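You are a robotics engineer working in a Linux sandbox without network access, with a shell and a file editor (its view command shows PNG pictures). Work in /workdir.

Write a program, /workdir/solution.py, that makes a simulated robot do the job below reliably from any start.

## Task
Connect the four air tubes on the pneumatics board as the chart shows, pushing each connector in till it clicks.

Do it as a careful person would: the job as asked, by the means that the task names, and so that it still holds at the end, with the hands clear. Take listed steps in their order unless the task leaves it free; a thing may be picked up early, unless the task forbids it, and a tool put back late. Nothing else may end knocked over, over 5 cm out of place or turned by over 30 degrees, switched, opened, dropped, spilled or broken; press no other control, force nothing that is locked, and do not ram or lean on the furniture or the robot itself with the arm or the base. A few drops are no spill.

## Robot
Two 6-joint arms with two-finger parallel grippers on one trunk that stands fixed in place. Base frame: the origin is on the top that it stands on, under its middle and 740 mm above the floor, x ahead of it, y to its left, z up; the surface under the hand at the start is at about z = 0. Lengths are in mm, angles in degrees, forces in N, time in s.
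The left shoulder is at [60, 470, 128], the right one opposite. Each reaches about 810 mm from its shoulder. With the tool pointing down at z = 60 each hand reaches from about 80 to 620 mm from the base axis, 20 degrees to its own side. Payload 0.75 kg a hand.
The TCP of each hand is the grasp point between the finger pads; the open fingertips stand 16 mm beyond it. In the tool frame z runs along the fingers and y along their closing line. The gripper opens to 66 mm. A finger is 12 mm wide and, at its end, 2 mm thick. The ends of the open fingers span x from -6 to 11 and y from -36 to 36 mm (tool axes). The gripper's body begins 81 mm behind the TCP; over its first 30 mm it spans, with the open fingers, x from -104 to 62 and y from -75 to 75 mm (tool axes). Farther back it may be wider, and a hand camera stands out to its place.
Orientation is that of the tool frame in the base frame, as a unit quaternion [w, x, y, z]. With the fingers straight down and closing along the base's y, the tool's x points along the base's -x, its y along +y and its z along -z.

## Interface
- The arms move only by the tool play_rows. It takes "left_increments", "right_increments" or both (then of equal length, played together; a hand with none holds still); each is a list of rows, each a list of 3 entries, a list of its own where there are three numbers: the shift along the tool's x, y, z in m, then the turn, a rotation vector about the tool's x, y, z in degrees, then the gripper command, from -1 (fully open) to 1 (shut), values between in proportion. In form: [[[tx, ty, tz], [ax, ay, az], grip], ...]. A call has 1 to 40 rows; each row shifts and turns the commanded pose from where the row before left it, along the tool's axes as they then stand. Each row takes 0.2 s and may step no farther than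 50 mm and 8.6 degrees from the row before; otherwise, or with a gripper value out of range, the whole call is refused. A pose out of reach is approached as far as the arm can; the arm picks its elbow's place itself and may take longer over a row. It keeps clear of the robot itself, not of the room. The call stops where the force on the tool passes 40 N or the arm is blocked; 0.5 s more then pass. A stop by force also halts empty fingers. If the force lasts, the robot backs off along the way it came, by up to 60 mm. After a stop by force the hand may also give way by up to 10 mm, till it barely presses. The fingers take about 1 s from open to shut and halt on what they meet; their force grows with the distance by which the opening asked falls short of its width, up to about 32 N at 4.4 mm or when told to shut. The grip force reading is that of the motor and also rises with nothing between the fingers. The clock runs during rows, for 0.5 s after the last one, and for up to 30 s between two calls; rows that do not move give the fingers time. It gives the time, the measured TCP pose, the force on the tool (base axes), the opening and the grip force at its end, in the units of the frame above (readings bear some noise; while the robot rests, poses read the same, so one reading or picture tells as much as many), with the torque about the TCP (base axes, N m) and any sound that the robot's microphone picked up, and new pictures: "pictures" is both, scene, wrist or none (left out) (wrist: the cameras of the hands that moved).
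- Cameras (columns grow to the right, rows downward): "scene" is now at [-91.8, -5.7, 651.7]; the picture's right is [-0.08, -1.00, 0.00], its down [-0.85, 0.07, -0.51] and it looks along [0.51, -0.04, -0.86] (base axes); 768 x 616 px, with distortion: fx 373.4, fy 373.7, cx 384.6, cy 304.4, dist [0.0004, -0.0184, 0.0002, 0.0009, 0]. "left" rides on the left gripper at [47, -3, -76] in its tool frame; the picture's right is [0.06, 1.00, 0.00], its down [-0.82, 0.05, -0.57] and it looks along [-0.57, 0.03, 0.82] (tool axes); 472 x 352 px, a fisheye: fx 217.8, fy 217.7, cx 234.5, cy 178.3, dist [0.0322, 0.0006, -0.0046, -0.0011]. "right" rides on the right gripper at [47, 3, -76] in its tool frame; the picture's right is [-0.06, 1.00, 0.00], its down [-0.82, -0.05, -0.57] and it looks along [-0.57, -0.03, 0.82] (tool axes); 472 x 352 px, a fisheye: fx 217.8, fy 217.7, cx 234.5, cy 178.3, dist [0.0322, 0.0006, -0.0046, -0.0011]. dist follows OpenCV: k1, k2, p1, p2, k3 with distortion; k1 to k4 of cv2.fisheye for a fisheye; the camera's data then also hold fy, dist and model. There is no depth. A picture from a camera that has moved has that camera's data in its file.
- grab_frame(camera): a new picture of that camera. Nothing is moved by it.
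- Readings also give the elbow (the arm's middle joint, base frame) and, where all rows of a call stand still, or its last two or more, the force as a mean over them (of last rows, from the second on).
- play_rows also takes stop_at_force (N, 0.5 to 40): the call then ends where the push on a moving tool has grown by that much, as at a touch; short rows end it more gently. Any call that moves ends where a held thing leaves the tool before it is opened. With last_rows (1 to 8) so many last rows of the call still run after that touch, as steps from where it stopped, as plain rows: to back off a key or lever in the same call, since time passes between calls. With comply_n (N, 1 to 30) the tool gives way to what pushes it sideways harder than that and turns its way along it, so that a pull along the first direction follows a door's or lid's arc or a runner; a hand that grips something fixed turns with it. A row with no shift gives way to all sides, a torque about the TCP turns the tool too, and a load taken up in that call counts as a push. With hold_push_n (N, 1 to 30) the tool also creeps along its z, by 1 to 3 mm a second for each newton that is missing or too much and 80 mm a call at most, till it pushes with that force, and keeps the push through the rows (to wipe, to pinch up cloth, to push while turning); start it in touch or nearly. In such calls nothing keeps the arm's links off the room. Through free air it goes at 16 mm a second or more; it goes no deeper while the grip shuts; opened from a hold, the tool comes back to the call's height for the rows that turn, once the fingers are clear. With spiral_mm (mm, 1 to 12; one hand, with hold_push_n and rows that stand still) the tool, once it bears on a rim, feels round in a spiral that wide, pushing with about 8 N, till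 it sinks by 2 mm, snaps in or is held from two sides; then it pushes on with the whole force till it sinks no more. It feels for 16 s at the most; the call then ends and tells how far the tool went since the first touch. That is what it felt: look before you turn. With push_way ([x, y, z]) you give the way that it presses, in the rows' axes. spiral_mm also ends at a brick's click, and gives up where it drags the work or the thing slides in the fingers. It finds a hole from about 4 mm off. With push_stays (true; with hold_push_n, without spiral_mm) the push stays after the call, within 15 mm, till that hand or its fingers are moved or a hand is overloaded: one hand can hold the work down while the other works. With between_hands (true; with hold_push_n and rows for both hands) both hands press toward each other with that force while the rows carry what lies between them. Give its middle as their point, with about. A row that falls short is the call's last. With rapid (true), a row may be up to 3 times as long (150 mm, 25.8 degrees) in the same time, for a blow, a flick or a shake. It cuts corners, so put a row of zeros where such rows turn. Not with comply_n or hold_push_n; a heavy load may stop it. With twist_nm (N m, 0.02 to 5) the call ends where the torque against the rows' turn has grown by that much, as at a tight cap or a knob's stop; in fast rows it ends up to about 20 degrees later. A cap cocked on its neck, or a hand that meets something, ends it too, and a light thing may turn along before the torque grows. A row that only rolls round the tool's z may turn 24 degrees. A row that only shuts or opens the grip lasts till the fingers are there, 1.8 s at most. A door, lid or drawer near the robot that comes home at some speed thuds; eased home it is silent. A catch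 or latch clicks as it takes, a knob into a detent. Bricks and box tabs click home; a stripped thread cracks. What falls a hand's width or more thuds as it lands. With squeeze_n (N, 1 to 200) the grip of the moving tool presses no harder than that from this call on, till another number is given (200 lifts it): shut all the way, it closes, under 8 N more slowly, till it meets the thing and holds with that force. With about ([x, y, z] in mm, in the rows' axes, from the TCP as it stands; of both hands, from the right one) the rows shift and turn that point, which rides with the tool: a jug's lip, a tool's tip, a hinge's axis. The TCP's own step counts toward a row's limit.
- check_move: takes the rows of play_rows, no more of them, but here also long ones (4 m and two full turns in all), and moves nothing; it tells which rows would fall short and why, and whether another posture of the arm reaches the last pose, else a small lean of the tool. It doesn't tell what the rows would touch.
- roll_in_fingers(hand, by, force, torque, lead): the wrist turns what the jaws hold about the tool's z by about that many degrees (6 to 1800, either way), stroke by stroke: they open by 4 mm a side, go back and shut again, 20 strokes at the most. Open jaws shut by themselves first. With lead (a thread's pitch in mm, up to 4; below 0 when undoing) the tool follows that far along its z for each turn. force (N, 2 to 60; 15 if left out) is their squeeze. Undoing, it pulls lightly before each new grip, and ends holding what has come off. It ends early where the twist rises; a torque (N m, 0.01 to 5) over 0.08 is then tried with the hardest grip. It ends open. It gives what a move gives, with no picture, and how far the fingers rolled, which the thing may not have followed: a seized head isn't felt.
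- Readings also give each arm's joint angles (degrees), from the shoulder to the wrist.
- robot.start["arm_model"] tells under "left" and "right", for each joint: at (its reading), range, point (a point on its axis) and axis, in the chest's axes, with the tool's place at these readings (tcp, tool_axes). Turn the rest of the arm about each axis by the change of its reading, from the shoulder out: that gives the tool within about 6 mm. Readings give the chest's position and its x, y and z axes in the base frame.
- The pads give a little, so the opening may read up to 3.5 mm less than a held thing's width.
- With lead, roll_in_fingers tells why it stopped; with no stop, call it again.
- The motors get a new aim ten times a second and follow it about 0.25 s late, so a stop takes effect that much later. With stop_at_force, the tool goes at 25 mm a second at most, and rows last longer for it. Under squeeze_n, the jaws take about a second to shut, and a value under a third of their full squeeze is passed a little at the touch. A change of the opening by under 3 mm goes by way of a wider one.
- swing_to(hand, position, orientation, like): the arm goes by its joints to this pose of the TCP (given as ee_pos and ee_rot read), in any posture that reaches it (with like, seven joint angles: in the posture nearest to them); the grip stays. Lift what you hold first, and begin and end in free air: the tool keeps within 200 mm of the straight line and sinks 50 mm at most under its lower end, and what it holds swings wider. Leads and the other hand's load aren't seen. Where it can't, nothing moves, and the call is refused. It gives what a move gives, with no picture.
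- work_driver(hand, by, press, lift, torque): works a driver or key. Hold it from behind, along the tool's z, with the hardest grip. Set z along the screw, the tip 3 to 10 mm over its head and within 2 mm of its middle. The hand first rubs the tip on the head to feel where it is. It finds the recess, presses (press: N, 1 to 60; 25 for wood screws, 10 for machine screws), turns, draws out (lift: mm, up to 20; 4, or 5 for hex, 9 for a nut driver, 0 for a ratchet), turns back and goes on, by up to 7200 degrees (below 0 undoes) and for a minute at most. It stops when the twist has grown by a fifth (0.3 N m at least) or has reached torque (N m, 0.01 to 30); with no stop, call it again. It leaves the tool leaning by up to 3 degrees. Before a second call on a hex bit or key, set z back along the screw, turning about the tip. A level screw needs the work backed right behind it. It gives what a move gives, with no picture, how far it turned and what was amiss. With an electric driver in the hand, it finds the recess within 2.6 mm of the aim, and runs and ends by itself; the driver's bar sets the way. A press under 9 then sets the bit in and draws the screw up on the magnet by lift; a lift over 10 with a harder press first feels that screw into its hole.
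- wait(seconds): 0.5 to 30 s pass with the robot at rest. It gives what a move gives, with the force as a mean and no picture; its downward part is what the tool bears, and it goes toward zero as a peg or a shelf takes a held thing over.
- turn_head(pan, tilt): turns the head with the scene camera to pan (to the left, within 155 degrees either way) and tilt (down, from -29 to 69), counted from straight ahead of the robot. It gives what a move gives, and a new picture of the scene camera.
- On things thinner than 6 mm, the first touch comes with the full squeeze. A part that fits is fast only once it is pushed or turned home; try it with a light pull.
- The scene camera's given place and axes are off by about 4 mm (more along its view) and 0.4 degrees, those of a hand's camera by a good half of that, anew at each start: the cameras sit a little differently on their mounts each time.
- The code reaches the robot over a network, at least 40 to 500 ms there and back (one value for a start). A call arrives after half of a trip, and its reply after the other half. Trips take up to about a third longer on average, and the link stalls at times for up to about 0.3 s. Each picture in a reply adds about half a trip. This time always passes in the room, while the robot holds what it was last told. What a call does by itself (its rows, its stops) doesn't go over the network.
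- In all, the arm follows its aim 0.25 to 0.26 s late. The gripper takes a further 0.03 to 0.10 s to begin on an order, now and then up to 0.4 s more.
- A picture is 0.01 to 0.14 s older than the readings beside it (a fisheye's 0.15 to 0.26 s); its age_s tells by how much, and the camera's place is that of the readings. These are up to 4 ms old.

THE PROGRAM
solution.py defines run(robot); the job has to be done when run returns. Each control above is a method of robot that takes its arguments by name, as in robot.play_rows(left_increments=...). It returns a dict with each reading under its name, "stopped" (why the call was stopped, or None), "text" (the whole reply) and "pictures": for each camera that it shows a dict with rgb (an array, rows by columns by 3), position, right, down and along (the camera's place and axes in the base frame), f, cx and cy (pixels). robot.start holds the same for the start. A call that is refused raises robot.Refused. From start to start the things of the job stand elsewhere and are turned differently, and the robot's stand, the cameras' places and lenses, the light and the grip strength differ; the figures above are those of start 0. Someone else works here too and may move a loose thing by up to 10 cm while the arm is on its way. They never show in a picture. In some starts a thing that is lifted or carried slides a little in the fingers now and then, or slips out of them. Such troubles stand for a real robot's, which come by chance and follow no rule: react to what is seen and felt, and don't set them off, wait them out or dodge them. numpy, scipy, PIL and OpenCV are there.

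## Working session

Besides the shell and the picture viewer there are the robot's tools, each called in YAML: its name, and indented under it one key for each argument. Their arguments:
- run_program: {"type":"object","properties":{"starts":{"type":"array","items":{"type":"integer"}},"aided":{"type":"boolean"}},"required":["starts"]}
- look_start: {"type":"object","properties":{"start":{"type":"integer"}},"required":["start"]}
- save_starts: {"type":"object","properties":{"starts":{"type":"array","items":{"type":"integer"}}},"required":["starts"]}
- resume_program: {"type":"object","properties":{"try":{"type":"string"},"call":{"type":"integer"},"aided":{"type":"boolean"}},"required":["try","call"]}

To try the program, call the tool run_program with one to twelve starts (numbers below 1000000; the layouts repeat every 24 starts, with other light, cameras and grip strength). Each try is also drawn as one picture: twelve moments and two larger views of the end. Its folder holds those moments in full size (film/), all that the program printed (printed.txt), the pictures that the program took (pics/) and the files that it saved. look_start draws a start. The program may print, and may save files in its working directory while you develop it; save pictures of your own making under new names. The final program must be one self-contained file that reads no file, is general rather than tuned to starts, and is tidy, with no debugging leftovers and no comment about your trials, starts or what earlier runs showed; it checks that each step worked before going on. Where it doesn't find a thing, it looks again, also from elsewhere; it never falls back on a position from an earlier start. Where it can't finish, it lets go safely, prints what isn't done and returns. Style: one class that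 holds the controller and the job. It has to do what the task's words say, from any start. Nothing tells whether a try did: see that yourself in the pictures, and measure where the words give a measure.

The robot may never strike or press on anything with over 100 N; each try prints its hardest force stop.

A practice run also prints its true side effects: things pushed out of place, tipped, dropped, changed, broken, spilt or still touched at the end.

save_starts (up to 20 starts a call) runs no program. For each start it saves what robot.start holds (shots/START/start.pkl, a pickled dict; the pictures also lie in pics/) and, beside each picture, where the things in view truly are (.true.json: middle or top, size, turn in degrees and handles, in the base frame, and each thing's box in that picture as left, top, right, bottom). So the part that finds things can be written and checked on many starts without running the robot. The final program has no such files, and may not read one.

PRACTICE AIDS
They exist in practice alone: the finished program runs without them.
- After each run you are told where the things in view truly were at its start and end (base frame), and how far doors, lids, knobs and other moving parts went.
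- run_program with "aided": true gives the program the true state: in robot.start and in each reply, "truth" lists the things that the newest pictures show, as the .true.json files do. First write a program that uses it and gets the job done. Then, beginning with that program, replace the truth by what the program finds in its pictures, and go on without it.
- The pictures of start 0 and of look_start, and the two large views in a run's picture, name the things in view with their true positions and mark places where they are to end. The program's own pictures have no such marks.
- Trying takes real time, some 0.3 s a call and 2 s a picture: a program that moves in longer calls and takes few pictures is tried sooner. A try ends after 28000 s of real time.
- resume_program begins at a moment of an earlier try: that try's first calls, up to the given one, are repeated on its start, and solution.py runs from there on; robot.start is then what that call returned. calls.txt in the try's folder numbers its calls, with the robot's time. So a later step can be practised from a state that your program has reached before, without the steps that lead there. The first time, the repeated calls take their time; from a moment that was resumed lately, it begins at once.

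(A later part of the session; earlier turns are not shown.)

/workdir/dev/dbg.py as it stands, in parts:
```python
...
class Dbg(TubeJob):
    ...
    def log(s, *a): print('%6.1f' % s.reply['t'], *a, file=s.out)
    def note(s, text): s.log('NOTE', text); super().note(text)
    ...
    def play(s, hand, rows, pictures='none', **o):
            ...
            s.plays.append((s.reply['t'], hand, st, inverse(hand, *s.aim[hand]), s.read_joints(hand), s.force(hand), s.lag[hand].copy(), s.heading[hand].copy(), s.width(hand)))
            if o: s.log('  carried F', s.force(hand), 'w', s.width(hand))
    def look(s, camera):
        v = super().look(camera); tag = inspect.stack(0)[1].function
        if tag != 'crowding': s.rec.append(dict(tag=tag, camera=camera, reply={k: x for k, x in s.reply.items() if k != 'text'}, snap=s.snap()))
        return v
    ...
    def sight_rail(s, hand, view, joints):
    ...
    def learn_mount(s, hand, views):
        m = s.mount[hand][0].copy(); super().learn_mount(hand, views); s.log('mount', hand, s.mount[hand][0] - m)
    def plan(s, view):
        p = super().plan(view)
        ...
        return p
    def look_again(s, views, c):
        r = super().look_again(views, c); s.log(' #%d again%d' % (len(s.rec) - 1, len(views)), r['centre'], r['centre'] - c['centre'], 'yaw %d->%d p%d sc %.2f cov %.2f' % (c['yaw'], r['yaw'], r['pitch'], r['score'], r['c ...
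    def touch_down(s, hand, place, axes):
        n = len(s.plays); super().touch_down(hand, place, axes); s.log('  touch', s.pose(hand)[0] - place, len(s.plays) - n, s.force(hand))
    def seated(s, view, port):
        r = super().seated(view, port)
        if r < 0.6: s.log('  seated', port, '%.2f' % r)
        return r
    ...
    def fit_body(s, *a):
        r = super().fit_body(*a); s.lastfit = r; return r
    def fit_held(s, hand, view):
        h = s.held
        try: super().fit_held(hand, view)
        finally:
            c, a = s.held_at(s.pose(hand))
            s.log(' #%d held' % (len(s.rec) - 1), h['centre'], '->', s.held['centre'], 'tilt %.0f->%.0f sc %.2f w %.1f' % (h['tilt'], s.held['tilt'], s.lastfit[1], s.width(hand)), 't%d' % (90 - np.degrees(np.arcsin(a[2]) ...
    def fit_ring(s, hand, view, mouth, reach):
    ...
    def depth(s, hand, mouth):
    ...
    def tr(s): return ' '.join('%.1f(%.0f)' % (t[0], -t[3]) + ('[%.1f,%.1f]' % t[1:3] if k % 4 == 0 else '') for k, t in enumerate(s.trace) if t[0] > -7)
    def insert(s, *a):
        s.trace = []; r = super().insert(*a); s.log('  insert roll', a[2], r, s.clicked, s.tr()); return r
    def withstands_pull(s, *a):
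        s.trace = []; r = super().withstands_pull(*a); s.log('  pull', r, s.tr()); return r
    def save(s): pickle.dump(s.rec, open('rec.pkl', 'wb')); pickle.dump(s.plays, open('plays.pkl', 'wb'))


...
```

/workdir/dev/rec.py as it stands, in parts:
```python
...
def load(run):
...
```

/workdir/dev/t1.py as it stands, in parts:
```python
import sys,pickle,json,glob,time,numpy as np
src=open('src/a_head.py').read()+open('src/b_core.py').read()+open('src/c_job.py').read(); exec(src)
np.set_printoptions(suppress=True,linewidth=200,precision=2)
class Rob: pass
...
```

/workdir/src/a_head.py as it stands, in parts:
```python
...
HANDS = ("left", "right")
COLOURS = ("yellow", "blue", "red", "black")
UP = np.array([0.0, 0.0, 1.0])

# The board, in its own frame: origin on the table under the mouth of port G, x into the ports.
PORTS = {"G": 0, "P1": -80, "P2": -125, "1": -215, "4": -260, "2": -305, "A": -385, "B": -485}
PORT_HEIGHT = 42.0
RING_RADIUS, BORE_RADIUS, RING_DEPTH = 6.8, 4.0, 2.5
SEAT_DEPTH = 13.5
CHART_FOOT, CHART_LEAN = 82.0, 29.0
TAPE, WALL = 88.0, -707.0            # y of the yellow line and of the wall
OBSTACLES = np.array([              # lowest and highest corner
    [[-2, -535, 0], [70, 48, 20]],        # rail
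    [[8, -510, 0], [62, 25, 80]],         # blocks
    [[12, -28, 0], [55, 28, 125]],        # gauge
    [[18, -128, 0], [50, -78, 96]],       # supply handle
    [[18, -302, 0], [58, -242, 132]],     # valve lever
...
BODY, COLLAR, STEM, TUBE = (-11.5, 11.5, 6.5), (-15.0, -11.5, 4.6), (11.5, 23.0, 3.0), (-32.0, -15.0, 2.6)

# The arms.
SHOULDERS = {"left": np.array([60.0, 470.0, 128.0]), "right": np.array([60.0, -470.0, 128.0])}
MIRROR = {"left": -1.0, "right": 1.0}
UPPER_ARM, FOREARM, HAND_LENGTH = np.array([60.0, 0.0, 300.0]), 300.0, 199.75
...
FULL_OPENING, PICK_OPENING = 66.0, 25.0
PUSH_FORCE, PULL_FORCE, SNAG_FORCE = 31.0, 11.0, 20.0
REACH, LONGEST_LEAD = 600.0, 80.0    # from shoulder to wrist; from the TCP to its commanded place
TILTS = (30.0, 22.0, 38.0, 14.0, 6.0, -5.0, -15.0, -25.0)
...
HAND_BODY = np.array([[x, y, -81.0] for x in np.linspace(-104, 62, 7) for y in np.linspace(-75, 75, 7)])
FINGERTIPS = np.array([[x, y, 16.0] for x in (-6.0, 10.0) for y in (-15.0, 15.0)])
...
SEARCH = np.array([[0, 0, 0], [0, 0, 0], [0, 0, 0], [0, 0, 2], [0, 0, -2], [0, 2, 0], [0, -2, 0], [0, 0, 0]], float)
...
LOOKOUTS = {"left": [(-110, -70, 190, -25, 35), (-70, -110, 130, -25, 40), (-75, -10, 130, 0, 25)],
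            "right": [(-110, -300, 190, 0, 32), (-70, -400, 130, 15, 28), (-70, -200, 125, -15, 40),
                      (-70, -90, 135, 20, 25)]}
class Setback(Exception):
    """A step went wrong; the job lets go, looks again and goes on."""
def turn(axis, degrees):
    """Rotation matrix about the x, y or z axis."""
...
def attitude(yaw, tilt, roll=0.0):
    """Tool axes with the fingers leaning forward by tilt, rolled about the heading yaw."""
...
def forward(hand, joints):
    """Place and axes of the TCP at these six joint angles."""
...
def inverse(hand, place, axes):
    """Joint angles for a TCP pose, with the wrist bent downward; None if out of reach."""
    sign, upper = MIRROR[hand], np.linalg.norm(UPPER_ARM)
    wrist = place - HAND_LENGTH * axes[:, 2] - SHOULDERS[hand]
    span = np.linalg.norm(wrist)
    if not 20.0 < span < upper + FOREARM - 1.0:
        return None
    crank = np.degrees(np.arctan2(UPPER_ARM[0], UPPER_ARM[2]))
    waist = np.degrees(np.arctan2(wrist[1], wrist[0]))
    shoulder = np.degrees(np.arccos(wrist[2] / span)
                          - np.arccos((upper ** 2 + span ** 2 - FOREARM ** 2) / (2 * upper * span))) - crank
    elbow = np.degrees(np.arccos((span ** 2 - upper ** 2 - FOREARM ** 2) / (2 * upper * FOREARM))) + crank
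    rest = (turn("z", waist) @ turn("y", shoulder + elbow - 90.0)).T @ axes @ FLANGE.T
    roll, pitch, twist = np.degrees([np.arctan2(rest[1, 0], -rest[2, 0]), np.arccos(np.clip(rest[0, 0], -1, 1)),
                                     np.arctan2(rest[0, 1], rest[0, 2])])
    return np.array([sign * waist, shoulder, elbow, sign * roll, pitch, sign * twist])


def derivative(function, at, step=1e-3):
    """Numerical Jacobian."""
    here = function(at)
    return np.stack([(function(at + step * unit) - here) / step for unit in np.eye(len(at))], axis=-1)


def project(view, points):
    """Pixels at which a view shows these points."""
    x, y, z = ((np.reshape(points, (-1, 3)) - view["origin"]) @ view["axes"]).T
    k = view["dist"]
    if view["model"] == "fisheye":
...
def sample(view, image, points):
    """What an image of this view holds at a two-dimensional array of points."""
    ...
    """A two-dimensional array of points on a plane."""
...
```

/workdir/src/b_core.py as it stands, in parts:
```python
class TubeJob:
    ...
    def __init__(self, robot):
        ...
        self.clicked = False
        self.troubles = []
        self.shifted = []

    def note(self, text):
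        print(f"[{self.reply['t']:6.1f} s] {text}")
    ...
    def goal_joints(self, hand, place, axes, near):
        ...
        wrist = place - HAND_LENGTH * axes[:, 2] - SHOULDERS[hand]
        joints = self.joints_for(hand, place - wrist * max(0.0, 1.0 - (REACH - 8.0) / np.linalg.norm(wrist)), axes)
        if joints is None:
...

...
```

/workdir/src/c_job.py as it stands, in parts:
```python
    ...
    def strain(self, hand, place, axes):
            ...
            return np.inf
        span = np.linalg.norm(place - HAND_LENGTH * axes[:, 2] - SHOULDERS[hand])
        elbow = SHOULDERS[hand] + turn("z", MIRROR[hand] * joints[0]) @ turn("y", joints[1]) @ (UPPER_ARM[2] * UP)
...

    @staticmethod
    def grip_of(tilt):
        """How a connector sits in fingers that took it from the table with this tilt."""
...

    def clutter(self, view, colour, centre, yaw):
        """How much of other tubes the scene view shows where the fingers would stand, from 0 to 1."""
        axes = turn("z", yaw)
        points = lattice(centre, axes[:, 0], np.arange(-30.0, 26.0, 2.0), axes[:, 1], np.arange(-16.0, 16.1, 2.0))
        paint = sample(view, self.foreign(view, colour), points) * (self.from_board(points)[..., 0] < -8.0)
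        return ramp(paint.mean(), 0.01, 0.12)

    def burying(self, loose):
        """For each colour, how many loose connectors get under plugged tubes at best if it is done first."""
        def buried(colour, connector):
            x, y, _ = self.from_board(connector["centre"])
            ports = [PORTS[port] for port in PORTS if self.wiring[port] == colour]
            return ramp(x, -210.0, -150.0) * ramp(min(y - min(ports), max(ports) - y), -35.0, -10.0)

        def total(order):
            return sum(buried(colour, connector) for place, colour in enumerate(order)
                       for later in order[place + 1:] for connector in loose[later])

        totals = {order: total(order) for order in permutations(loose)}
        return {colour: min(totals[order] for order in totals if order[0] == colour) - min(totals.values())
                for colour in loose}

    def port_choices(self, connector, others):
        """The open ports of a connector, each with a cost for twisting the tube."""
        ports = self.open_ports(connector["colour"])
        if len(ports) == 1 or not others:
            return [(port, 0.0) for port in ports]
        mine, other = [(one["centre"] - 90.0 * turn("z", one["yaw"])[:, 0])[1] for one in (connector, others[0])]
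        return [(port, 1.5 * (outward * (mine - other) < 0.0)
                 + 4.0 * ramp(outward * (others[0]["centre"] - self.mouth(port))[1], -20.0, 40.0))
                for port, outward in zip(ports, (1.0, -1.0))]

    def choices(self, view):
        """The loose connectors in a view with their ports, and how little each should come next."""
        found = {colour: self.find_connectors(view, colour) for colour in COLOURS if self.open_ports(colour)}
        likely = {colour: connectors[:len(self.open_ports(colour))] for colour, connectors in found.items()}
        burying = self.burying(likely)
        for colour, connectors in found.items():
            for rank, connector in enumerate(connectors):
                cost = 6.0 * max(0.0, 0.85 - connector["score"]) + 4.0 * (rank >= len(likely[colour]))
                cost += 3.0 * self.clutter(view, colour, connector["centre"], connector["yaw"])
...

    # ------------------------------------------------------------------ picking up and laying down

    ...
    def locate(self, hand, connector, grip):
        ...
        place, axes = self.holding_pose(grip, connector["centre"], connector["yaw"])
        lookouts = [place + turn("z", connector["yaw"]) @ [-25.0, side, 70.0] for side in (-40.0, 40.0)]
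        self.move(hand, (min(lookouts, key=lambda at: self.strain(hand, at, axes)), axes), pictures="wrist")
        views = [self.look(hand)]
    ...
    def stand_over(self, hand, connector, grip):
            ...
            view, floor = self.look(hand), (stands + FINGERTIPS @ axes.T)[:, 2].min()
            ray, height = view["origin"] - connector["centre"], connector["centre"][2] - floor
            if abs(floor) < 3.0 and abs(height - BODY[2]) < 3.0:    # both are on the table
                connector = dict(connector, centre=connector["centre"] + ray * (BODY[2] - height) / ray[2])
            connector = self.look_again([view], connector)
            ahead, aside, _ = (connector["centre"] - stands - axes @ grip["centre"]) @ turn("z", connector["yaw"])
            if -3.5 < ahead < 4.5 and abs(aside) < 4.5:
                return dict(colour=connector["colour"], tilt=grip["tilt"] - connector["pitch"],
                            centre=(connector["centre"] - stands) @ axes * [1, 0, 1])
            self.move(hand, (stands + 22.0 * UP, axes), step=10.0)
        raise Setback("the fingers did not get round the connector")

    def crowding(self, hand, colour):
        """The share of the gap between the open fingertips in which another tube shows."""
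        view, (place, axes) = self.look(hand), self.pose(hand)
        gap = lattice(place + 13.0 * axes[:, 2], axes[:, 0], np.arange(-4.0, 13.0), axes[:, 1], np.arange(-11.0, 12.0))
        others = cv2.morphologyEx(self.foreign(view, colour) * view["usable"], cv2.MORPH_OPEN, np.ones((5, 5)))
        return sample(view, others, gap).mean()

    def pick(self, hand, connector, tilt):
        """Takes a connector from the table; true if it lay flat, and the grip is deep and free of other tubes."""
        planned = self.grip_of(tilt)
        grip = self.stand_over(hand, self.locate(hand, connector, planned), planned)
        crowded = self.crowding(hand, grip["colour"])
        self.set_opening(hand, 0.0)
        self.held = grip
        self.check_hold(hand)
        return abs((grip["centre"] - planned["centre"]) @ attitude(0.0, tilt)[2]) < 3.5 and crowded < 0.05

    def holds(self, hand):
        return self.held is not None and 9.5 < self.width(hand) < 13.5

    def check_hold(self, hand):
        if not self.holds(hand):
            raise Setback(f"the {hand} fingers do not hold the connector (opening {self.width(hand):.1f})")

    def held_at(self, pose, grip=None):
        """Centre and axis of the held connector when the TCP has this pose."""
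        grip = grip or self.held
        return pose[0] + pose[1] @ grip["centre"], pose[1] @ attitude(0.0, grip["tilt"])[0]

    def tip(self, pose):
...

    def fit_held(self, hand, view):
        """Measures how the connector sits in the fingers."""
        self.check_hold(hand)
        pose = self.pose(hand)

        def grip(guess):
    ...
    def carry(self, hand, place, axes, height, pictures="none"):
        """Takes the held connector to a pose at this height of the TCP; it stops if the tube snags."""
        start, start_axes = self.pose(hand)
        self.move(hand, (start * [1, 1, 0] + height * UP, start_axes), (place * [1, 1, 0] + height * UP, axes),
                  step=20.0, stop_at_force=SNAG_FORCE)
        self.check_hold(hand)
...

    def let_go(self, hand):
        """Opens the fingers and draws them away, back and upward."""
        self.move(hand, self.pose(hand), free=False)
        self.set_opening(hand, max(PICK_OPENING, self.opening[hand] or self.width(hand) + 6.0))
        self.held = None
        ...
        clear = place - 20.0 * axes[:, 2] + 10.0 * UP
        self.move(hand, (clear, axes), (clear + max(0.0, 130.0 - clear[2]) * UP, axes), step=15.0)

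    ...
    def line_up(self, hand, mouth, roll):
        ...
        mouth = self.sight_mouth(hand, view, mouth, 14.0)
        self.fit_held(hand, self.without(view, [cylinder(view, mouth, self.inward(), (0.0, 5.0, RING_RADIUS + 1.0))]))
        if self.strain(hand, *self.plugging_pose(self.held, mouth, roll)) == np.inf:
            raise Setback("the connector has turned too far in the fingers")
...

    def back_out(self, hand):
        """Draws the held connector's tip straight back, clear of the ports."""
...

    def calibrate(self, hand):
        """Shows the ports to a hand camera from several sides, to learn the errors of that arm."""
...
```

View /workdir/v/m.png

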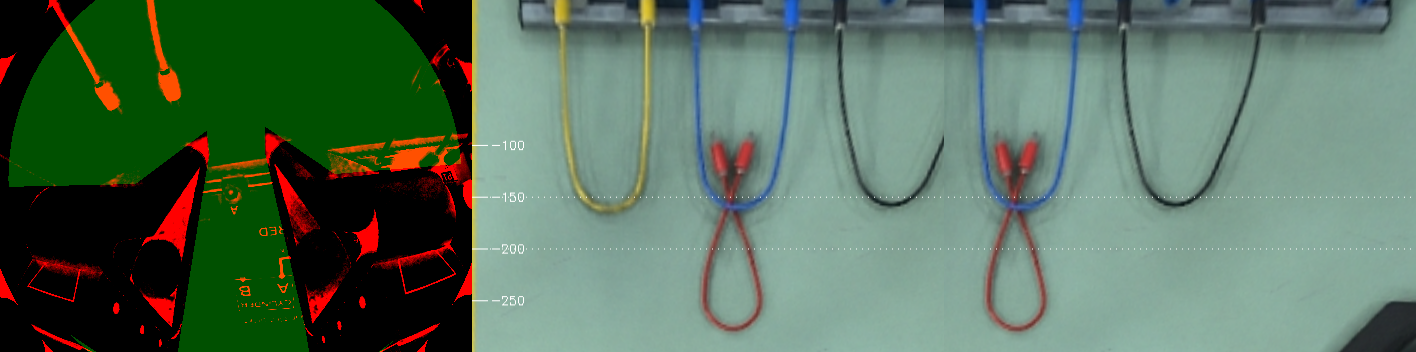

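```bash
cd /workdir && python - <<'E'
def sub(path, old, new):
    s=open(path).read(); assert s.count(old)==1,(path,old[:60],s.count(old)); open(path,'w').write(s.replace(old,new))
A,B,C='src/a_head.py','src/b_core.py','src/c_job.py'
sub(A,'''PUSH_FORCE, PULL_FORCE, SNAG_FORCE = 31.0, 11.0, 20.0
''','''PUSH_FORCE, HOME_FORCE, PULL_FORCE = 23.5, 31.0, 11.0      # on the connector's body, behind its collar, to try it
TRUNK = np.array([-40.0, 0.0])
''')
sub(A,'''
# The arms.
''','''BEHIND_COLLAR = 22.0                # where the tube is gripped, from the middle of the body
LOOP_DEPTH, TUBE_SPAN = 168.0, 235.0    # how far a plugged tube hangs out; how far apart its ends lie easily

# The arms.
''')
sub(B,'''        self.troubles = []
''','''        self.order = []
        self.troubles = []
''')
sub(B,'(REACH - 8.0)','(REACH - 2.0)')
s=open(C).read()
def between(a,b,new):
    global s
    i,k=s.index(a),s.index(b); assert i<k; s=s[:i]+new+s[k:]
between('        span = np.linalg.norm(place - HAND','    @staticmethod\n    def holding_pose','''        wrist = place - HAND_LENGTH * axes[:, 2]
        elbow = SHOULDERS[hand] + turn("z", MIRROR[hand] * joints[0]) @ turn("y", joints[1]) @ (UPPER_ARM[2] * UP)
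        body = self.from_board(place + HAND_BODY @ axes.T)
        gaps = np.maximum(OBSTACLES[:, None, 0] - body, body - OBSTACLES[:, None, 1]).max(axis=2)
        before_chart = CHART_FOOT + body[:, 2] * np.tan(np.radians(CHART_LEAN)) - body[:, 0]
        from_trunk = np.linalg.norm(np.linspace(elbow, wrist, 8)[:, :2] - TRUNK, axis=1)
        margins = np.array([(REACH - 16.0 - np.linalg.norm(wrist - SHOULDERS[hand])) / 35.0,
                            (63.0 - joints[1]) / 6.0, (170.0 - joints[2]) / 6.0, (125.0 - abs(joints[3])) / 20.0,
                            (joints[4] - 8.0) / 8.0, (120.0 - joints[4]) / 6.0, (165.0 - abs(joints[5])) / 10.0,
                            (self.from_board(elbow)[1] - WALL - 70.0) / 15.0, (from_trunk.min() - 88.0) / 15.0,
                            (gaps.min() - 6.0) / 8.0, (body[:, 2].min() - 20.0) / 12.0,
                            (before_chart.min() - 15.0) / 10.0, (body[:, 1].min() - WALL - 30.0) / 10.0])
        if margins.min() < -0.4:
            return np.inf
        return 2.0 * np.exp(-margins).sum() + 8.0 * ramp(margins.min(), 0.15, -0.4)

    @staticmethod
    def grip_of(tilt, back=0.0):
        """How a connector sits in fingers that took it from the table with this tilt, so far behind its middle."""
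        axes = attitude(0.0, tilt)
        drop = BODY[2] + (FINGERTIPS @ axes[2]).min()
        centre = np.array([2.5, 0.0, (drop - 2.5 * axes[2, 0]) / axes[2, 2]]) + (2.0 + back) * axes[0]
        return dict(tilt=tilt, back=back, centre=centre)

''')
between('    def clutter(','    # ------------------------------------------------------------------ picking up','''    def clutter(self, view, colour, centre, yaw):
        """How much of other tubes the scene view shows where the fingers would stand, from 0 to 1."""
        axes = turn("z", yaw)
        points = lattice(centre, axes[:, 0], np.arange(-26.0, 20.0, 2.0), axes[:, 1], np.arange(-16.0, 16.1, 2.0))
        paint = sample(view, self.foreign(view, colour), points) * (self.from_board(points)[..., 0] < -8.0)
        return ramp(paint.mean(), 0.01, 0.12)

    def under_loop(self, point, colour):
        """Whether a point lies where the tube of this colour hangs once it is plugged, or close to it."""
        x, y, _ = self.from_board(point)
        left, right = [PORTS[port] for port in PORTS if self.wiring[port] == colour]
        return x > -LOOP_DEPTH - 20.0 and right - 22.0 < y < left + 22.0

    def under_plugged(self, point):
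        return any(self.under_loop(point, colour) for colour in COLOURS if not self.open_ports(colour))

    def in_the_way(self, connector, colour):
        """Whether a loose connector would get under the tube of another colour, or be dragged right through it."""
        x, y, _ = self.from_board(connector["centre"])
        goal = min((PORTS[port] for port in self.open_ports(connector["colour"])), key=lambda goal: abs(goal - y))
        between = [min(y, goal) < PORTS[port] < max(y, goal) for port in PORTS if self.wiring[port] == colour]
        return self.under_loop(connector["centre"], colour) or (x > -LOOP_DEPTH - 20.0 and all(between))

    def best_order(self, loose):
        """The order of the tubes that leaves the fewest connectors in the way; a tube once begun comes first."""
        def cost(order):
            total = 0.0
            for place, colour in enumerate(order):
                ports = self.open_ports(colour)
                way = abs(np.mean([one["centre"][1] - self.mouth(port)[1] for one in loose[colour] for port in ports]))
                total += place * (way / 4000.0 + 10.0 * (len(ports) == 1))
                total += sum(self.in_the_way(one, colour) for later in order[place + 1:] for one in loose[later])
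            return total

        return min(permutations(colour for colour in loose if loose[colour]), key=cost)

    def plug_costs(self, port):
        """For each hand and tilt, the strain of plugging into a port."""
        return {(hand, tilt): self.plug_cost(hand, self.grip_of(tilt), port)[0]
                for hand in self.calibrated for tilt in TILTS}

    def failures(self, step):
        """What speaks against a step because it, or another one with that connector, went wrong before."""
        def likeness(other):
            same_grip = all(other["grip"][key] == step["grip"][key] for key in ("tilt", "back"))
            return 0.7 + 0.7 * (other["hand"] == step["hand"]) * (1.0 + 2.0 * same_grip) + 0.7 * (
                other["grip"]["back"] == step["grip"]["back"])

        return sum(likeness(other) for other in self.troubles if other["colour"] == step["colour"]
                   and np.linalg.norm(other["centre"] - step["centre"]) < 20.0)

    def best_step(self, view, connector, port, aside=False):
        """The least awkward way to take a connector to a port or, with aside, to lay it down somewhere else."""
        colour, centre, yaw = connector["colour"], connector["centre"], connector["yaw"]
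        plugs, steps = self.plug_costs(port), []
        for back in (0.0, BEHIND_COLLAR):
            crowded = self.clutter(view, colour, centre - back * turn("z", yaw)[:, 0], yaw)
            for (hand, tilt), plug in plugs.items():
                step = dict(connector, port=port, hand=hand, grip=self.grip_of(tilt, back))
                cost = 3.0 * crowded + self.table_cost(hand, step["grip"], centre, yaw) + self.failures(step)
                steps.append(dict(step, aside=True, cost=cost + 4.5 + min(plugs.values()) + back / 10.0))
                if not aside and not back:
                    steps.append(dict(step, aside=False, cost=cost + plug))
        return min(steps, key=lambda step: step["cost"])

    def tangling(self, connector, port, other):
        """What it costs to plug one end of a tube first: it may cross the other end, twist the tube or drag it."""
        mine, others = [(one["centre"] - 90.0 * turn("z", one["yaw"])[:, 0])[1] for one in (connector, other)]
        outward = 1.0 if port == self.open_ports(connector["colour"])[0] else -1.0
        away = other["centre"] - self.mouth(port)
        dragged = self.mouth(port) + away * min(1.0, TUBE_SPAN / np.linalg.norm(away))
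        return (3.0 * ramp(away[1] * np.sign(connector["centre"][1] - other["centre"][1]), -20.0, 40.0)
                + 1.0 * (outward * (mine - others) < 0.0)
                + 3.0 * (self.under_plugged(dragged) and not self.under_plugged(other["centre"])))

    def steps_for(self, view, connectors):
        """The steps that the ends of one tube allow, each with a cost that includes the other end's."""
        ports = self.open_ports(connectors[0]["colour"])
        steps = {(rank, port): self.best_step(view, connector, port)
                 for rank, connector in enumerate(connectors[:3]) for port in ports}
        for (rank, port), step in steps.items():
            cost = step["cost"] + 6.0 * max(0.0, 0.85 - step["score"]) + 4.0 * (rank >= len(ports))
            for (other_rank, other_port), other in steps.items():
                if other_rank == (0 if rank else 1) and other_port != port:
                    cost += 0.8 * min(other["cost"], 12.0) + self.tangling(step, port, other)
            yield dict(step, cost=cost)

    def plan(self, view, found):
        """The next step: to lay aside what is in the way of the next tube, else to take an end of that tube."""
        loose = {colour: connectors[:len(self.open_ports(colour))] for colour, connectors in found.items()}
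        self.order = self.best_order(loose)
        for place, colour in enumerate(self.order):
            steps = [self.best_step(view, one, self.open_ports(later)[0], aside=True)
                     for later in self.order[place + 1:] for one in loose[later]
                     if self.in_the_way(one, colour) and self.shifted.count(later) < 4]
            for choice in (steps, self.steps_for(view, found[colour])):
                step = min(choice, key=lambda step: step["cost"], default=None)
                if step and step["cost"] < 30.0:
                    return step
        return None

    def free_spot(self, hand, view, found, trapped=False):
        """A clear place where a hand can lay the held connector down, and from which it can be plugged later.

        With another tube trapped in the fingers, the place is nearby and no farther from the board.
        """
        colour, yaw, here = self.held["colour"], self.state[2], self.held_at(self.pose(hand))[0] * [1, 1, 0]
        anchors = [self.mouth(port) for port in self.plugged if self.wiring[port] == colour]
        earlier = self.order[:self.order.index(colour)]
        ends = sorted(found[colour][:2], key=lambda one: np.linalg.norm(one["centre"] - self.held["origin"]))
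        plugs = [(other, self.grip_of(tilt), cost) for (other, tilt), cost in self.plug_costs(self.held["port"]).items()
                 if cost < np.inf and tilt in TILTS[:2]]

        def at_least(spot):
            cost = 5.0 * self.clutter(view, colour, spot, yaw) + np.linalg.norm(spot - here) / 70.0
            cost += 1.5 * self.under_plugged(spot) + 10.0 * any(np.linalg.norm(spot - at) > 250.0 for at in anchors)
            cost += 12.0 * any(self.in_the_way(dict(colour=colour, centre=spot + 15.0 * self.inward()), other)
                               for other in earlier)
            for other in ends[1:2 - len(anchors)]:      # keep to this side of the tube's other leg
                left = turn("z", np.clip(other["yaw"], -30.0, 30.0))[:, 1]
                side = np.sign((self.held["origin"] - other["centre"]) @ left)
                cost += 5.0 * ramp(side * (spot - other["centre"]) @ left, 45.0, 20.0)
            return cost + 30.0 * trapped * ((spot - here) @ self.inward() < -5.0 or np.linalg.norm(spot - here) > 60.0)

        best = (np.inf, here + BODY[2] * UP)
        spots = [self.on_board([x, y, BODY[2]]) for x in range(-225, -59, 20) for y in range(-500, 61, 15)]
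        for cost, spot in sorted(((at_least(spot), spot) for spot in spots), key=lambda pair: pair[0]):
            if cost < best[0]:
                cost += self.table_cost(hand, self.held, spot, yaw)
            if cost < best[0]:
                cost += min([plug + self.table_cost(other, grip, spot, yaw) for other, grip, plug in plugs] + [15.0])
                best = min(best, (cost, spot), key=lambda pair: pair[0])
        return best[1]

''')
s=s.replace('''        lookouts = [place + turn("z", connector["yaw"]) @ [-25.0, side, 70.0] for side in (-40.0, 40.0)]
''','''        lookouts = [place - axes @ [14.0 + grip["back"], side, 73.0] for side in (-40.0, 40.0)]
''')
between('            ray, height = view["origin"]','    def held_at(','''            ray, height = view["origin"] - connector["centre"], connector["centre"][2] - floor
            if floor < 3.5 and min(height, connector["centre"][2]) < BODY[2] + 3.0:     # both are on the table
                connector = dict(connector, centre=connector["centre"] + ray * (BODY[2] - height) / ray[2])
            connector = self.look_again([view], connector)
            ahead, aside, _ = (connector["centre"] - stands - axes @ grip["centre"]) @ turn("z", connector["yaw"])
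            if -3.5 < ahead < 4.5 and abs(aside) < 4.5:
                return dict(grip, tilt=grip["tilt"] - connector["pitch"], origin=connector["centre"],
                            centre=(connector["centre"] - stands) @ axes * [1, 0, 1])
            self.move(hand, (stands + 22.0 * UP, axes), step=10.0)
        raise Setback("the fingers did not get round the connector")

    def crowding(self, hand, colour, half_width):
        """The share of the gap between the fingertips in which another tube shows."""
        view, (place, axes) = self.look(hand), self.pose(hand)
        gap = lattice(place + 13.0 * axes[:, 2], axes[:, 0], np.arange(-4.0, 13.0),
                      axes[:, 1], np.linspace(-half_width, half_width, 15))
        others = cv2.morphologyEx(self.foreign(view, colour) * view["usable"], cv2.MORPH_OPEN, np.ones((5, 5)))
        return sample(view, others, gap).mean()

    def pick(self, step):
        """Takes a connector from the table; true if another tube is trapped in the fingers with it."""
        hand, colour = step["hand"], step["colour"]
        grip = self.stand_over(hand, self.locate(hand, step, step["grip"]), step["grip"])
        crowded = self.crowding(hand, colour, 11.0) > 0.05
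        self.held = dict(grip, colour=colour, port=step["port"])
        self.set_opening(hand, 0.0)
        self.check_hold(hand)
        if crowded:
            place, axes = self.pose(hand)
            self.move(hand, (place + 35.0 * UP, axes), step=10.0, pictures="wrist")
            self.check_hold(hand)
        return crowded and self.crowding(hand, colour, 4.5) > 0.12

    def holds(self, hand):
        return self.held is not None and (1.2 if self.held["back"] else 9.0) < self.width(hand) < 13.5

    def check_hold(self, hand):
        if not self.holds(hand):
            raise Setback(f"the {hand} fingers do not hold the connector (opening {self.width(hand):.1f})")

''')
s=s.replace('''at this height of the TCP; it stops if the tube snags."""''','''at this height of the TCP."""''')
s=s.replace('''                  step=20.0, stop_at_force=SNAG_FORCE)''','''                  step=15.0)''')
between('    def insert(','    def back_out(','''    def pushes(self, hand, line, roll, lead, most):
        """Pushes the tip along a line till it clicks, harder where it does not go on; yields force and depths."""
        inward, track, force = self.inward(), [self.depth(hand, line)], 6.0
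        while not self.clicked and force <= most and len(track) < 25:
            pose = self.plugging_pose(self.held, line + track[-1] * inward, roll)
            command = self.goal_joints(hand, *pose, self.read_joints(hand)) + lead + self.pressing(hand, force)
            if np.linalg.norm(forward(hand, command)[0] - self.read_pose(hand)[0]) > LONGEST_LEAD:
                return
            self.play(hand, self.rows_to(hand, command, 4.0))
            track.append(self.depth(hand, line))
            if track[-1] > track[0] + 2.0 and force < 15.0:     # the bore leads the way now
                line = line + 0.5 * (self.tip(self.pose(hand)) - track[-1] * inward - line)
            yield force, track
            force += 2.5 if track[-1] - track[-2] < 1.2 else 0.0

    def insert(self, hand, aim, roll, doubt):
        """Steers the tip to the aim and pushes, no harder than the grip bears; true if it got into the bore.

        The mouth may lie beyond the aim by the doubt.
        """
        self.clicked, seal = False, np.inf
        lead = self.creep(hand, lambda depth: self.plugging_pose(self.held, aim + depth * self.inward(), roll),
                          lambda: self.depth(hand, aim), 2.0,
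                          lambda track: track[-1] > doubt or (len(track) > 5 and track[-1] - track[-5] < 2.4))
        for force, track in self.pushes(hand, aim, roll, lead, PUSH_FORCE):
            seal = min(seal, track[-1]) if force > 15.0 else seal
            if len(track) > 3 and track[-1] - track[-4] < 0.45 and track[-1] < 2.5 * doubt:
                return self.clicked
            if track[-1] > min(seal + 6.0, SEAT_DEPTH + 3.0 * doubt):       # the fingers slide
                break
        if not self.clicked:
            self.relax(hand, "wrist")
            self.fit_held(hand, self.look(hand), aim)
        return self.clicked or self.depth(hand, aim) > 4.5

    def push_home(self, hand, tip, roll):
        """Grips the tube behind a connector that sticks in its port, and pushes on the collar till it clicks."""
        self.held = dict(self.held, **self.grip_of(self.held["tilt"], BEHIND_COLLAR))
        self.move(hand, self.plugging_pose(self.held, tip - 3.0 * self.inward(), roll), step=6.0)
        self.move(hand, self.plugging_pose(self.held, tip, roll), step=6.0)
        self.set_opening(hand, 0.0)
        self.check_hold(hand)
        self.clicked = False
        for _, track in self.pushes(hand, self.tip(self.pose(hand)), roll, self.lag[hand], HOME_FORCE):
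            if track[-1] > 20.0:
                break
        if not self.clicked:
            self.let_go(hand)
            raise Setback("the connector is in its port but did not click")

    def secure(self, hand, port):
        """Tries a connector that has clicked with a light pull, and lets go of it."""
        self.relax(hand)
        seated, joints = self.depth(hand, self.mouth(port)), self.read_joints(hand)
        pull = joints + self.lag[hand] + self.pressing(hand, -PULL_FORCE)
        self.play(hand, self.rows_to(hand, pull, 4.0) + self.still(hand, 2))
        if self.depth(hand, self.mouth(port)) < seated - 6.0:
            raise Setback(f"the connector came out of port {port} again")
        self.plugged.add(port)
        self.learn(lambda state: self.tip(self.true_pose(hand, joints, state))
                   - self.on_board([SEAT_DEPTH, PORTS[port], PORT_HEIGHT], state), 4.0 if self.held["back"] else 1.5)
        self.let_go(hand)
        self.note(f"{self.wiring[port]} connector clicked into port {port}")

    def plug(self, hand, port):
        cost, roll = self.plug_cost(hand, self.held, port)
        if cost == np.inf:
            raise Setback(f"port {port} is out of reach with this grip")
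        mouth, inward, doubt = self.mouth(port), self.inward(), 4.0
        self.carry(hand, *self.plugging_pose(self.held, mouth - 36.0 * inward, roll), 90.0, pictures="wrist")
        for offset in SEARCH:
            mouth = self.line_up(hand, mouth, roll)
            if self.insert(hand, mouth + turn("z", self.state[2]) @ offset, roll, doubt):
                break
            mouth, doubt = mouth + (self.depth(hand, mouth) - 0.3) * inward, 2.0    # the tip stands on the rim
            mouth = self.fit_ring(hand, self.look(hand), mouth, 6.0)
            self.back_out(hand)
            self.move(hand, self.plugging_pose(self.held, mouth - 32.0 * inward, roll), step=8.0, pictures="wrist")
        else:
            raise Setback(f"the connector did not go into port {port}")
        if not self.clicked:
            tip = self.held_at(self.pose(hand))[0] + STEM[1] * inward
            self.set_opening(hand, PICK_OPENING)
            self.push_home(hand, tip, roll)
        self.secure(hand, port)

    def replug(self, hand, port, tilt):
        """Pushes home a connector that was found sticking in its port."""
        grip, board = self.grip_of(tilt, BEHIND_COLLAR), turn("z", self.state[2])
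        tip, roll = self.mouth(port) + 9.0 * self.inward(), self.plug_cost(hand, self.grip_of(tilt), port)[1]
        place, axes = self.plugging_pose(grip, tip, roll)
        self.opening[hand] = PICK_OPENING
        self.move(hand, (place + 80.0 * UP, axes), (place - 25.0 * axes[:, 2], axes), step=20.0, pictures="wrist")
        view = self.look(hand)

        def fit(side):
            return self.fit_body([view], self.wiring[port],
                                 lambda change: (tip + board @ (change + [-STEM[1], side, 0.0]), self.inward()),
                                 np.array([0.3, 0.1, 0.8])) + (side,)

        change, score, _, side = max(map(fit, (-6.0, 0.0, 6.0)), key=lambda result: result[1])
        if score < 0.35:
            raise Setback(f"no connector is seen in port {port}")
        self.held = dict(grip, colour=self.wiring[port], port=port, origin=tip)
        self.push_home(hand, tip + board @ (change + [0.0, side, 0.0]), roll)
        self.secure(hand, port)

''')
s=s.replace('''    def fit_held(self, hand, view):
        """Measures how the connector sits in the fingers."""
        self.check_hold(hand)
        pose = self.pose(hand)
''','''    def fit_held(self, hand, view, mouth):
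        """Measures how the connector sits in the fingers, before the mouth of a port."""
        self.check_hold(hand)
        view = self.without(view, [cylinder(view, mouth, self.inward(), (0.0, 5.0, RING_RADIUS + 1.0))])
        pose = self.pose(hand)
''')
s=s.replace('''        self.fit_held(hand, self.without(view, [cylinder(view, mouth, self.inward(), (0.0, 5.0, RING_RADIUS + 1.0))]))
''','''        self.fit_held(hand, view, mouth)
''')
s=s.replace('''    def let_go(self, hand):
        """Opens the fingers and draws them away, back and upward."""
        self.move(hand, self.pose(hand), free=False)
''','''    def relax(self, hand, pictures="none"):
        """Stops pressing."""
        self.move(hand, self.pose(hand), step=10.0, pictures=pictures, free=False)

    def let_go(self, hand):
        """Opens the fingers and draws them away, back and upward."""
        self.relax(hand)
''')
i=s.index('    def calibrate(')
s=s[:i]+'''    def calibrate(self, hand, rise):
        """Shows the ports to a hand camera from several sides, to learn the errors of that arm."""
        sightings = []
        for x, y, z, yaw, tilt in LOOKOUTS[hand]:
            pose = self.on_board([x, y, z + rise]), attitude(self.state[2] + yaw, tilt)
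            if self.strain(hand, *pose) < np.inf:
                self.move(hand, pose, pictures="wrist")
                sightings.append((self.look(hand), self.read_joints(hand)))
        if sightings:
            self.learn_mount(hand, [view for view, _ in sightings])
        for view, joints in sorted(sightings, key=lambda sighting: -len(self.ring_spots(sighting[0]))):
            if self.sight_rail(hand, view, joints):
                self.calibrated.add(hand)

    def park(self, hand):
        self.move(hand, self.true_pose(hand, inverse(hand, *self.home[hand]), self.state), step=40.0)

    def attempt(self, hand, action, lay_down=None):
        """Runs an action and parks the hand; after a setback it lays down or lets go of what it has first."""
        try:
            action()
            self.park(hand)
            return True
        except (Setback, self.robot.Refused) as setback:
            self.note(str(setback))
        for first in (True, False, False):
            try:
                if first and lay_down and self.holds(hand):
                    self.back_out(hand)
                    lay_down()
                else:
                    self.let_go(hand)
                self.park(hand)
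                break
            except (Setback, self.robot.Refused) as setback:
                self.note(str(setback))
        return False

    def seated(self, view, port):
        """How plainly the scene view shows the right connector at a port, from 0 to 1."""
        board = turn("z", self.state[2])
        points = lattice(self.mouth(port), board[:, 0], np.arange(-26.0, -3.0, 2.0), board[:, 1], np.arange(-8.0, 8.1))
        return sample(view, view[self.wiring[port]], points).max(axis=1).mean()

    def search(self, hand, found):
        """Looks over the table with a hand camera, for the connectors that the scene view does not show."""
        for y in np.arange(60.0, -500.0, -135.0):
            pose = self.on_board([-90.0, y, 170.0]), attitude(self.state[2], 15.0)
            if self.strain(hand, *pose) < np.inf:
                self.move(hand, pose, pictures="wrist")
                view = self.look(hand)
                for colour, known in found.items():
                    for one in self.find_connectors(view, colour) if len(known) < len(self.open_ports(colour)) else []:
                        if all(np.linalg.norm(one["centre"] - other["centre"]) > 25.0 for other in known):
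                            known.append(one)

    def take(self, step, view, found):
        """Picks a connector up, and plugs it or lays it down at a better place."""
        hand, colour = step["hand"], step["colour"]
        trapped = self.pick(step)
        shallow = (step["grip"]["centre"] - self.held["centre"]) @ attitude(0.0, step["grip"]["tilt"])[2] > 4.5
        if step["aside"] or trapped or (shallow and self.shifted.count(colour) < 5):
            self.shifted.append(colour)
            self.lay_down(hand, self.free_spot(hand, view, found, trapped))
            self.note(f"{colour} connector laid down at a better place")
        else:
            self.plug(hand, step["port"])

    def advance(self, view):
        """Takes one connector a step further; false if there is nothing more to try."""
        for port in PORTS:
            if port not in self.plugged and self.seated(view, port) > 0.48 and self.pushed.count(port) < 3:
                plugs = self.plug_costs(port)
                hand, tilt = min(plugs, key=lambda way: plugs[way] + abs(way[1] - TILTS[self.pushed.count(port)]) / 5.0)
                self.pushed.append(port)
                self.attempt(hand, lambda: self.replug(hand, port, tilt))
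                return True
        found = {colour: self.find_connectors(view, colour) for colour in COLOURS if self.open_ports(colour)}
        for hand in sorted(self.calibrated, reverse=True):
            if not all(found.values()):
                self.attempt(hand, lambda: self.search(hand, found))
        step = self.plan(view, found)
        if step and not self.attempt(step["hand"], lambda: self.take(step, view, found),
                                     lambda: self.lay_down(step["hand"], self.free_spot(step["hand"], view, found))):
            self.troubles.append(step)
        return step is not None

    def run(self):
        if not self.survey():
            print("Not done: the board or its chart was not found, so no tube is connected.")
            return
        for hand in HANDS:
            for rise in (0.0, 40.0):
                if hand not in self.calibrated:
                    self.attempt(hand, lambda: self.calibrate(hand, rise))
        steps_left, idle = MOST_STEPS if self.calibrated else 0, 0
        while True:
            view = self.look("scene")
            self.plugged = {port for port in self.plugged if self.seated(view, port) > 0.35}
            if len(self.plugged) == len(PORTS) or steps_left == 0 or idle == 3:
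                break
            steps_left, idle = steps_left - 1, 0 if self.advance(view) else idle + 1
            self.reply = self.robot.wait(seconds=0.5)
        missing = [f"{colour} at {port}" for port, colour in self.wiring.items() if port not in self.plugged]
        print("Not done: " + ", ".join(missing) if missing else "All four tubes are connected.")


def run(robot):
    TubeJob(robot).run()
'''
open(C,'w').write(s)
sub(B,'''        self.shifted = []
''','''        self.shifted = []
        self.pushed = []
''')
sub(A,'''UP = np.array([0.0, 0.0, 1.0])
''','''UP = np.array([0.0, 0.0, 1.0])
MOST_STEPS = 26
''')
D='dev/dbg.py'; d=open(D).read()
i,k=d.index('    def plan(s, view):'),d.index('    def look_again(')
d=d[:i]+'''    def plan(s, view, found):
        p = super().plan(view, found)
        if p: s.log('#%d PLAN' % (len(s.rec) - 1), p['colour'], p['centre'][:2], 'yaw %d sc %.2f clut %.2f cost %.1f' % (p['yaw'], p['score'], s.clutter(view, p['colour'], p['centre'], p['yaw']), p['cost']), p['port'], p['hand'], p['grip']['tilt'], 'TUBE' * bool(p['grip']['back']), 'ASIDE' * p['aside'], ''.join(c[:3] for c in s.order))
        return p
'''+d[k:]
d=d.replace('def fit_held(s, hand, view):','def fit_held(s, hand, view, mouth):').replace('super().fit_held(hand, view)','super().fit_held(hand, view, mouth)').replace("90 - np.degrees(np.arcsin(a[2]))","90 + np.degrees(np.arcsin(a[2]))")
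i,k=d.index('    def withstands_pull('),d.index('    def save(')
d=d[:i]+'''    def push_home(s, *a):
        s.trace = []
        try: super().push_home(*a)
        finally: s.log('  home', s.clicked, s.tr())
    def secure(s, *a):
        s.trace = []
        try: super().secure(*a)
        finally: s.log('  pull', s.tr())
'''+d[k:]
d=d.replace("            if o: s.log('  carried F', s.force(hand), 'w', s.width(hand))\n","")
d=d.replace("if tag != 'crowding':","if tag != 'crowding' or s.opening[camera] == 0:").replace("if r < 0.6: s.log('  seated'","if (r < 0.5) == (port in s.plugged): s.log('  seated'")
d=d.replace("s.log('  touch', s.pose(hand)[0] - place, len(s.plays) - n, s.force(hand))","s.log('  touch', s.pose(hand)[0] - place, len(s.plays) - n, 'F%d' % s.force(hand)[2])")
open(D,'w').write(d)
E
cat > dev/t4.py <<'E'
import sys; sys.path.insert(0,'dev')
from t1 import *
for s in range(24):
    r=Rob(); r.start=pickle.load(open(f'shots/{s}/start.pkl','rb')); j=TubeJob(r); j.survey(); j.calibrated={'left','right'}
    v=j.look('scene'); t0=time.time()
    found={c:j.find_connectors(v,c) for c in COLOURS}
    p=j.plan(v,found); t1=time.time(); o=''
    if p['aside']:
        j.held=dict(p['grip'],colour=p['colour'],port=p['port'],origin=p['centre']); pose=j.holding_pose(j.held,p['centre'],p['yaw']); j.pose=lambda h:pose
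        o=np.round(j.from_board(j.free_spot(p['hand'],v,found))[:2])
    print(s,np.round(j.state[:2]),' '.join(c[:3] for c in j.order),'|',p['colour'],np.round(j.from_board(p['centre'])[:2]),'%d'%p['yaw'],p['port'],p['hand'],p['grip']['tilt'],p['grip']['back'],'%.1f'%p['cost'],o,'%.1f %.1fs'%(t1-t0,time.time()-t1))
E
python dev/t4.py
```

```text
0 [419. 107.] yel bla red blu | blue [-70. -65.] 9 P2 left 30.0 0.0 6.0 [-125. -110.] 0.7 0.5s
1 [417. 106.] yel bla red blu | blue [-109.  -29.] -28 P2 left 30.0 0.0 6.3 [-125. -125.] 0.6 0.6s
2 [381. 101.] yel bla red blu | blue [-120.  -11.] -34 P2 left 30.0 0.0 5.4 [-205.   25.] 0.8 0.5s
3 [469.  55.] yel bla red blu | blue [-48.   6.] 11 P2 left 30.0 0.0 5.8 [-205.  -20.] 0.5 0.5s
4 [379. 108.] bla red yel blu | black [-102. -306.] 22 4 right 30.0 0.0 1.9  0.7 0.0s
5 [423. 102.] yel bla red blu | red [-59. -81.] 13 2 right 30.0 0.0 6.0 [-145. -110.] 0.7 0.5s
6 [429.  99.] yel bla red blu | blue [-128.    4.] 29 P2 left 30.0 0.0 5.5 [-205.  -50.] 0.6 0.5s
7 [417. 109.] yel red blu bla | blue [-101.  -51.] 11 P2 left 30.0 0.0 5.7 [-105. -110.] 0.5 0.6s
8 [430.  99.] yel bla red blu | blue [-81. -50.] 4 P2 left 30.0 0.0 5.8 [-125. -110.] 0.6 0.5s
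9 [429. 100.] yel bla red blu | blue [-93. -37.] 14 P2 left 30.0 0.0 5.5 [-205.  -65.] 0.5 0.5s
10 [423.  46.] yel bla red blu | red [-38. -94.] -25 2 left 38.0 0.0 7.6 [-205.  -20.] 0.6 0.4s
11 [425. 102.] yel bla red blu | blue [-155.  -63.] -29 P2 left 30.0 0.0 6.5 [-205.  -35.] 0.5 0.5s
12 [426. 106.] yel bla red blu | blue [-124.  -54.] -24 P2 left 30.0 0.0 6.1 [-205.  -20.] 0.4 0.4s
13 [429.  98.] yel bla red blu | blue [-84.   9.] 22 P2 left 30.0 0.0 5.5 [-205.  -35.] 0.6 0.4s
14 [421. 103.] yel bla red blu | blue [-41. -68.] 28 P2 right 30.0 0.0 6.3 [ -65. -110.] 0.6 0.4s
15 [419. 108.] yel red bla blu | blue [-119.  -91.] 24 P2 right 30.0 0.0 5.8 [-125. -125.] 0.4 0.5s
16 [415. 103.] yel bla red blu | blue [-76. -39.] -7 P2 left 30.0 0.0 5.4 [-205.  -20.] 0.4 0.4s
17 [424. 100.] yel bla red blu | blue [-110.  -26.] 2 P2 left 30.0 0.0 5.5 [-125. -110.] 0.5 0.5s
18 [426. 109.] yel bla red blu | blue [-122.  -81.] 32 P2 right 30.0 0.0 5.8 [-125. -110.] 0.9 0.6s
19 [463.  54.] yel bla red blu | blue [-73. -12.] -15 P2 left 30.0 0.0 5.4 [-205.  -20.] 0.5 0.5s
20 [459.  60.] yel bla red blu | blue [-146.  -61.] 0 P2 right 30.0 0.0 5.4 [-205.  -65.] 0.5 0.5s
21 [371.  65.] yel bla red blu | blue [-115.  -80.] 29 P2 right 30.0 0.0 5.1 [-125. -110.] 0.7 0.4s
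22 [370. 103.] yel bla red blu | blue [-65. -13.] -15 P2 left 30.0 0.0 6.4 [-125. -140.] 0.5 0.5s
23 [434. 109.] yel bla red blu | blue [-187. -101.] 0 P2 left 30.0 0.0 5.8 [-165. -110.] 0.4 0.4s
```

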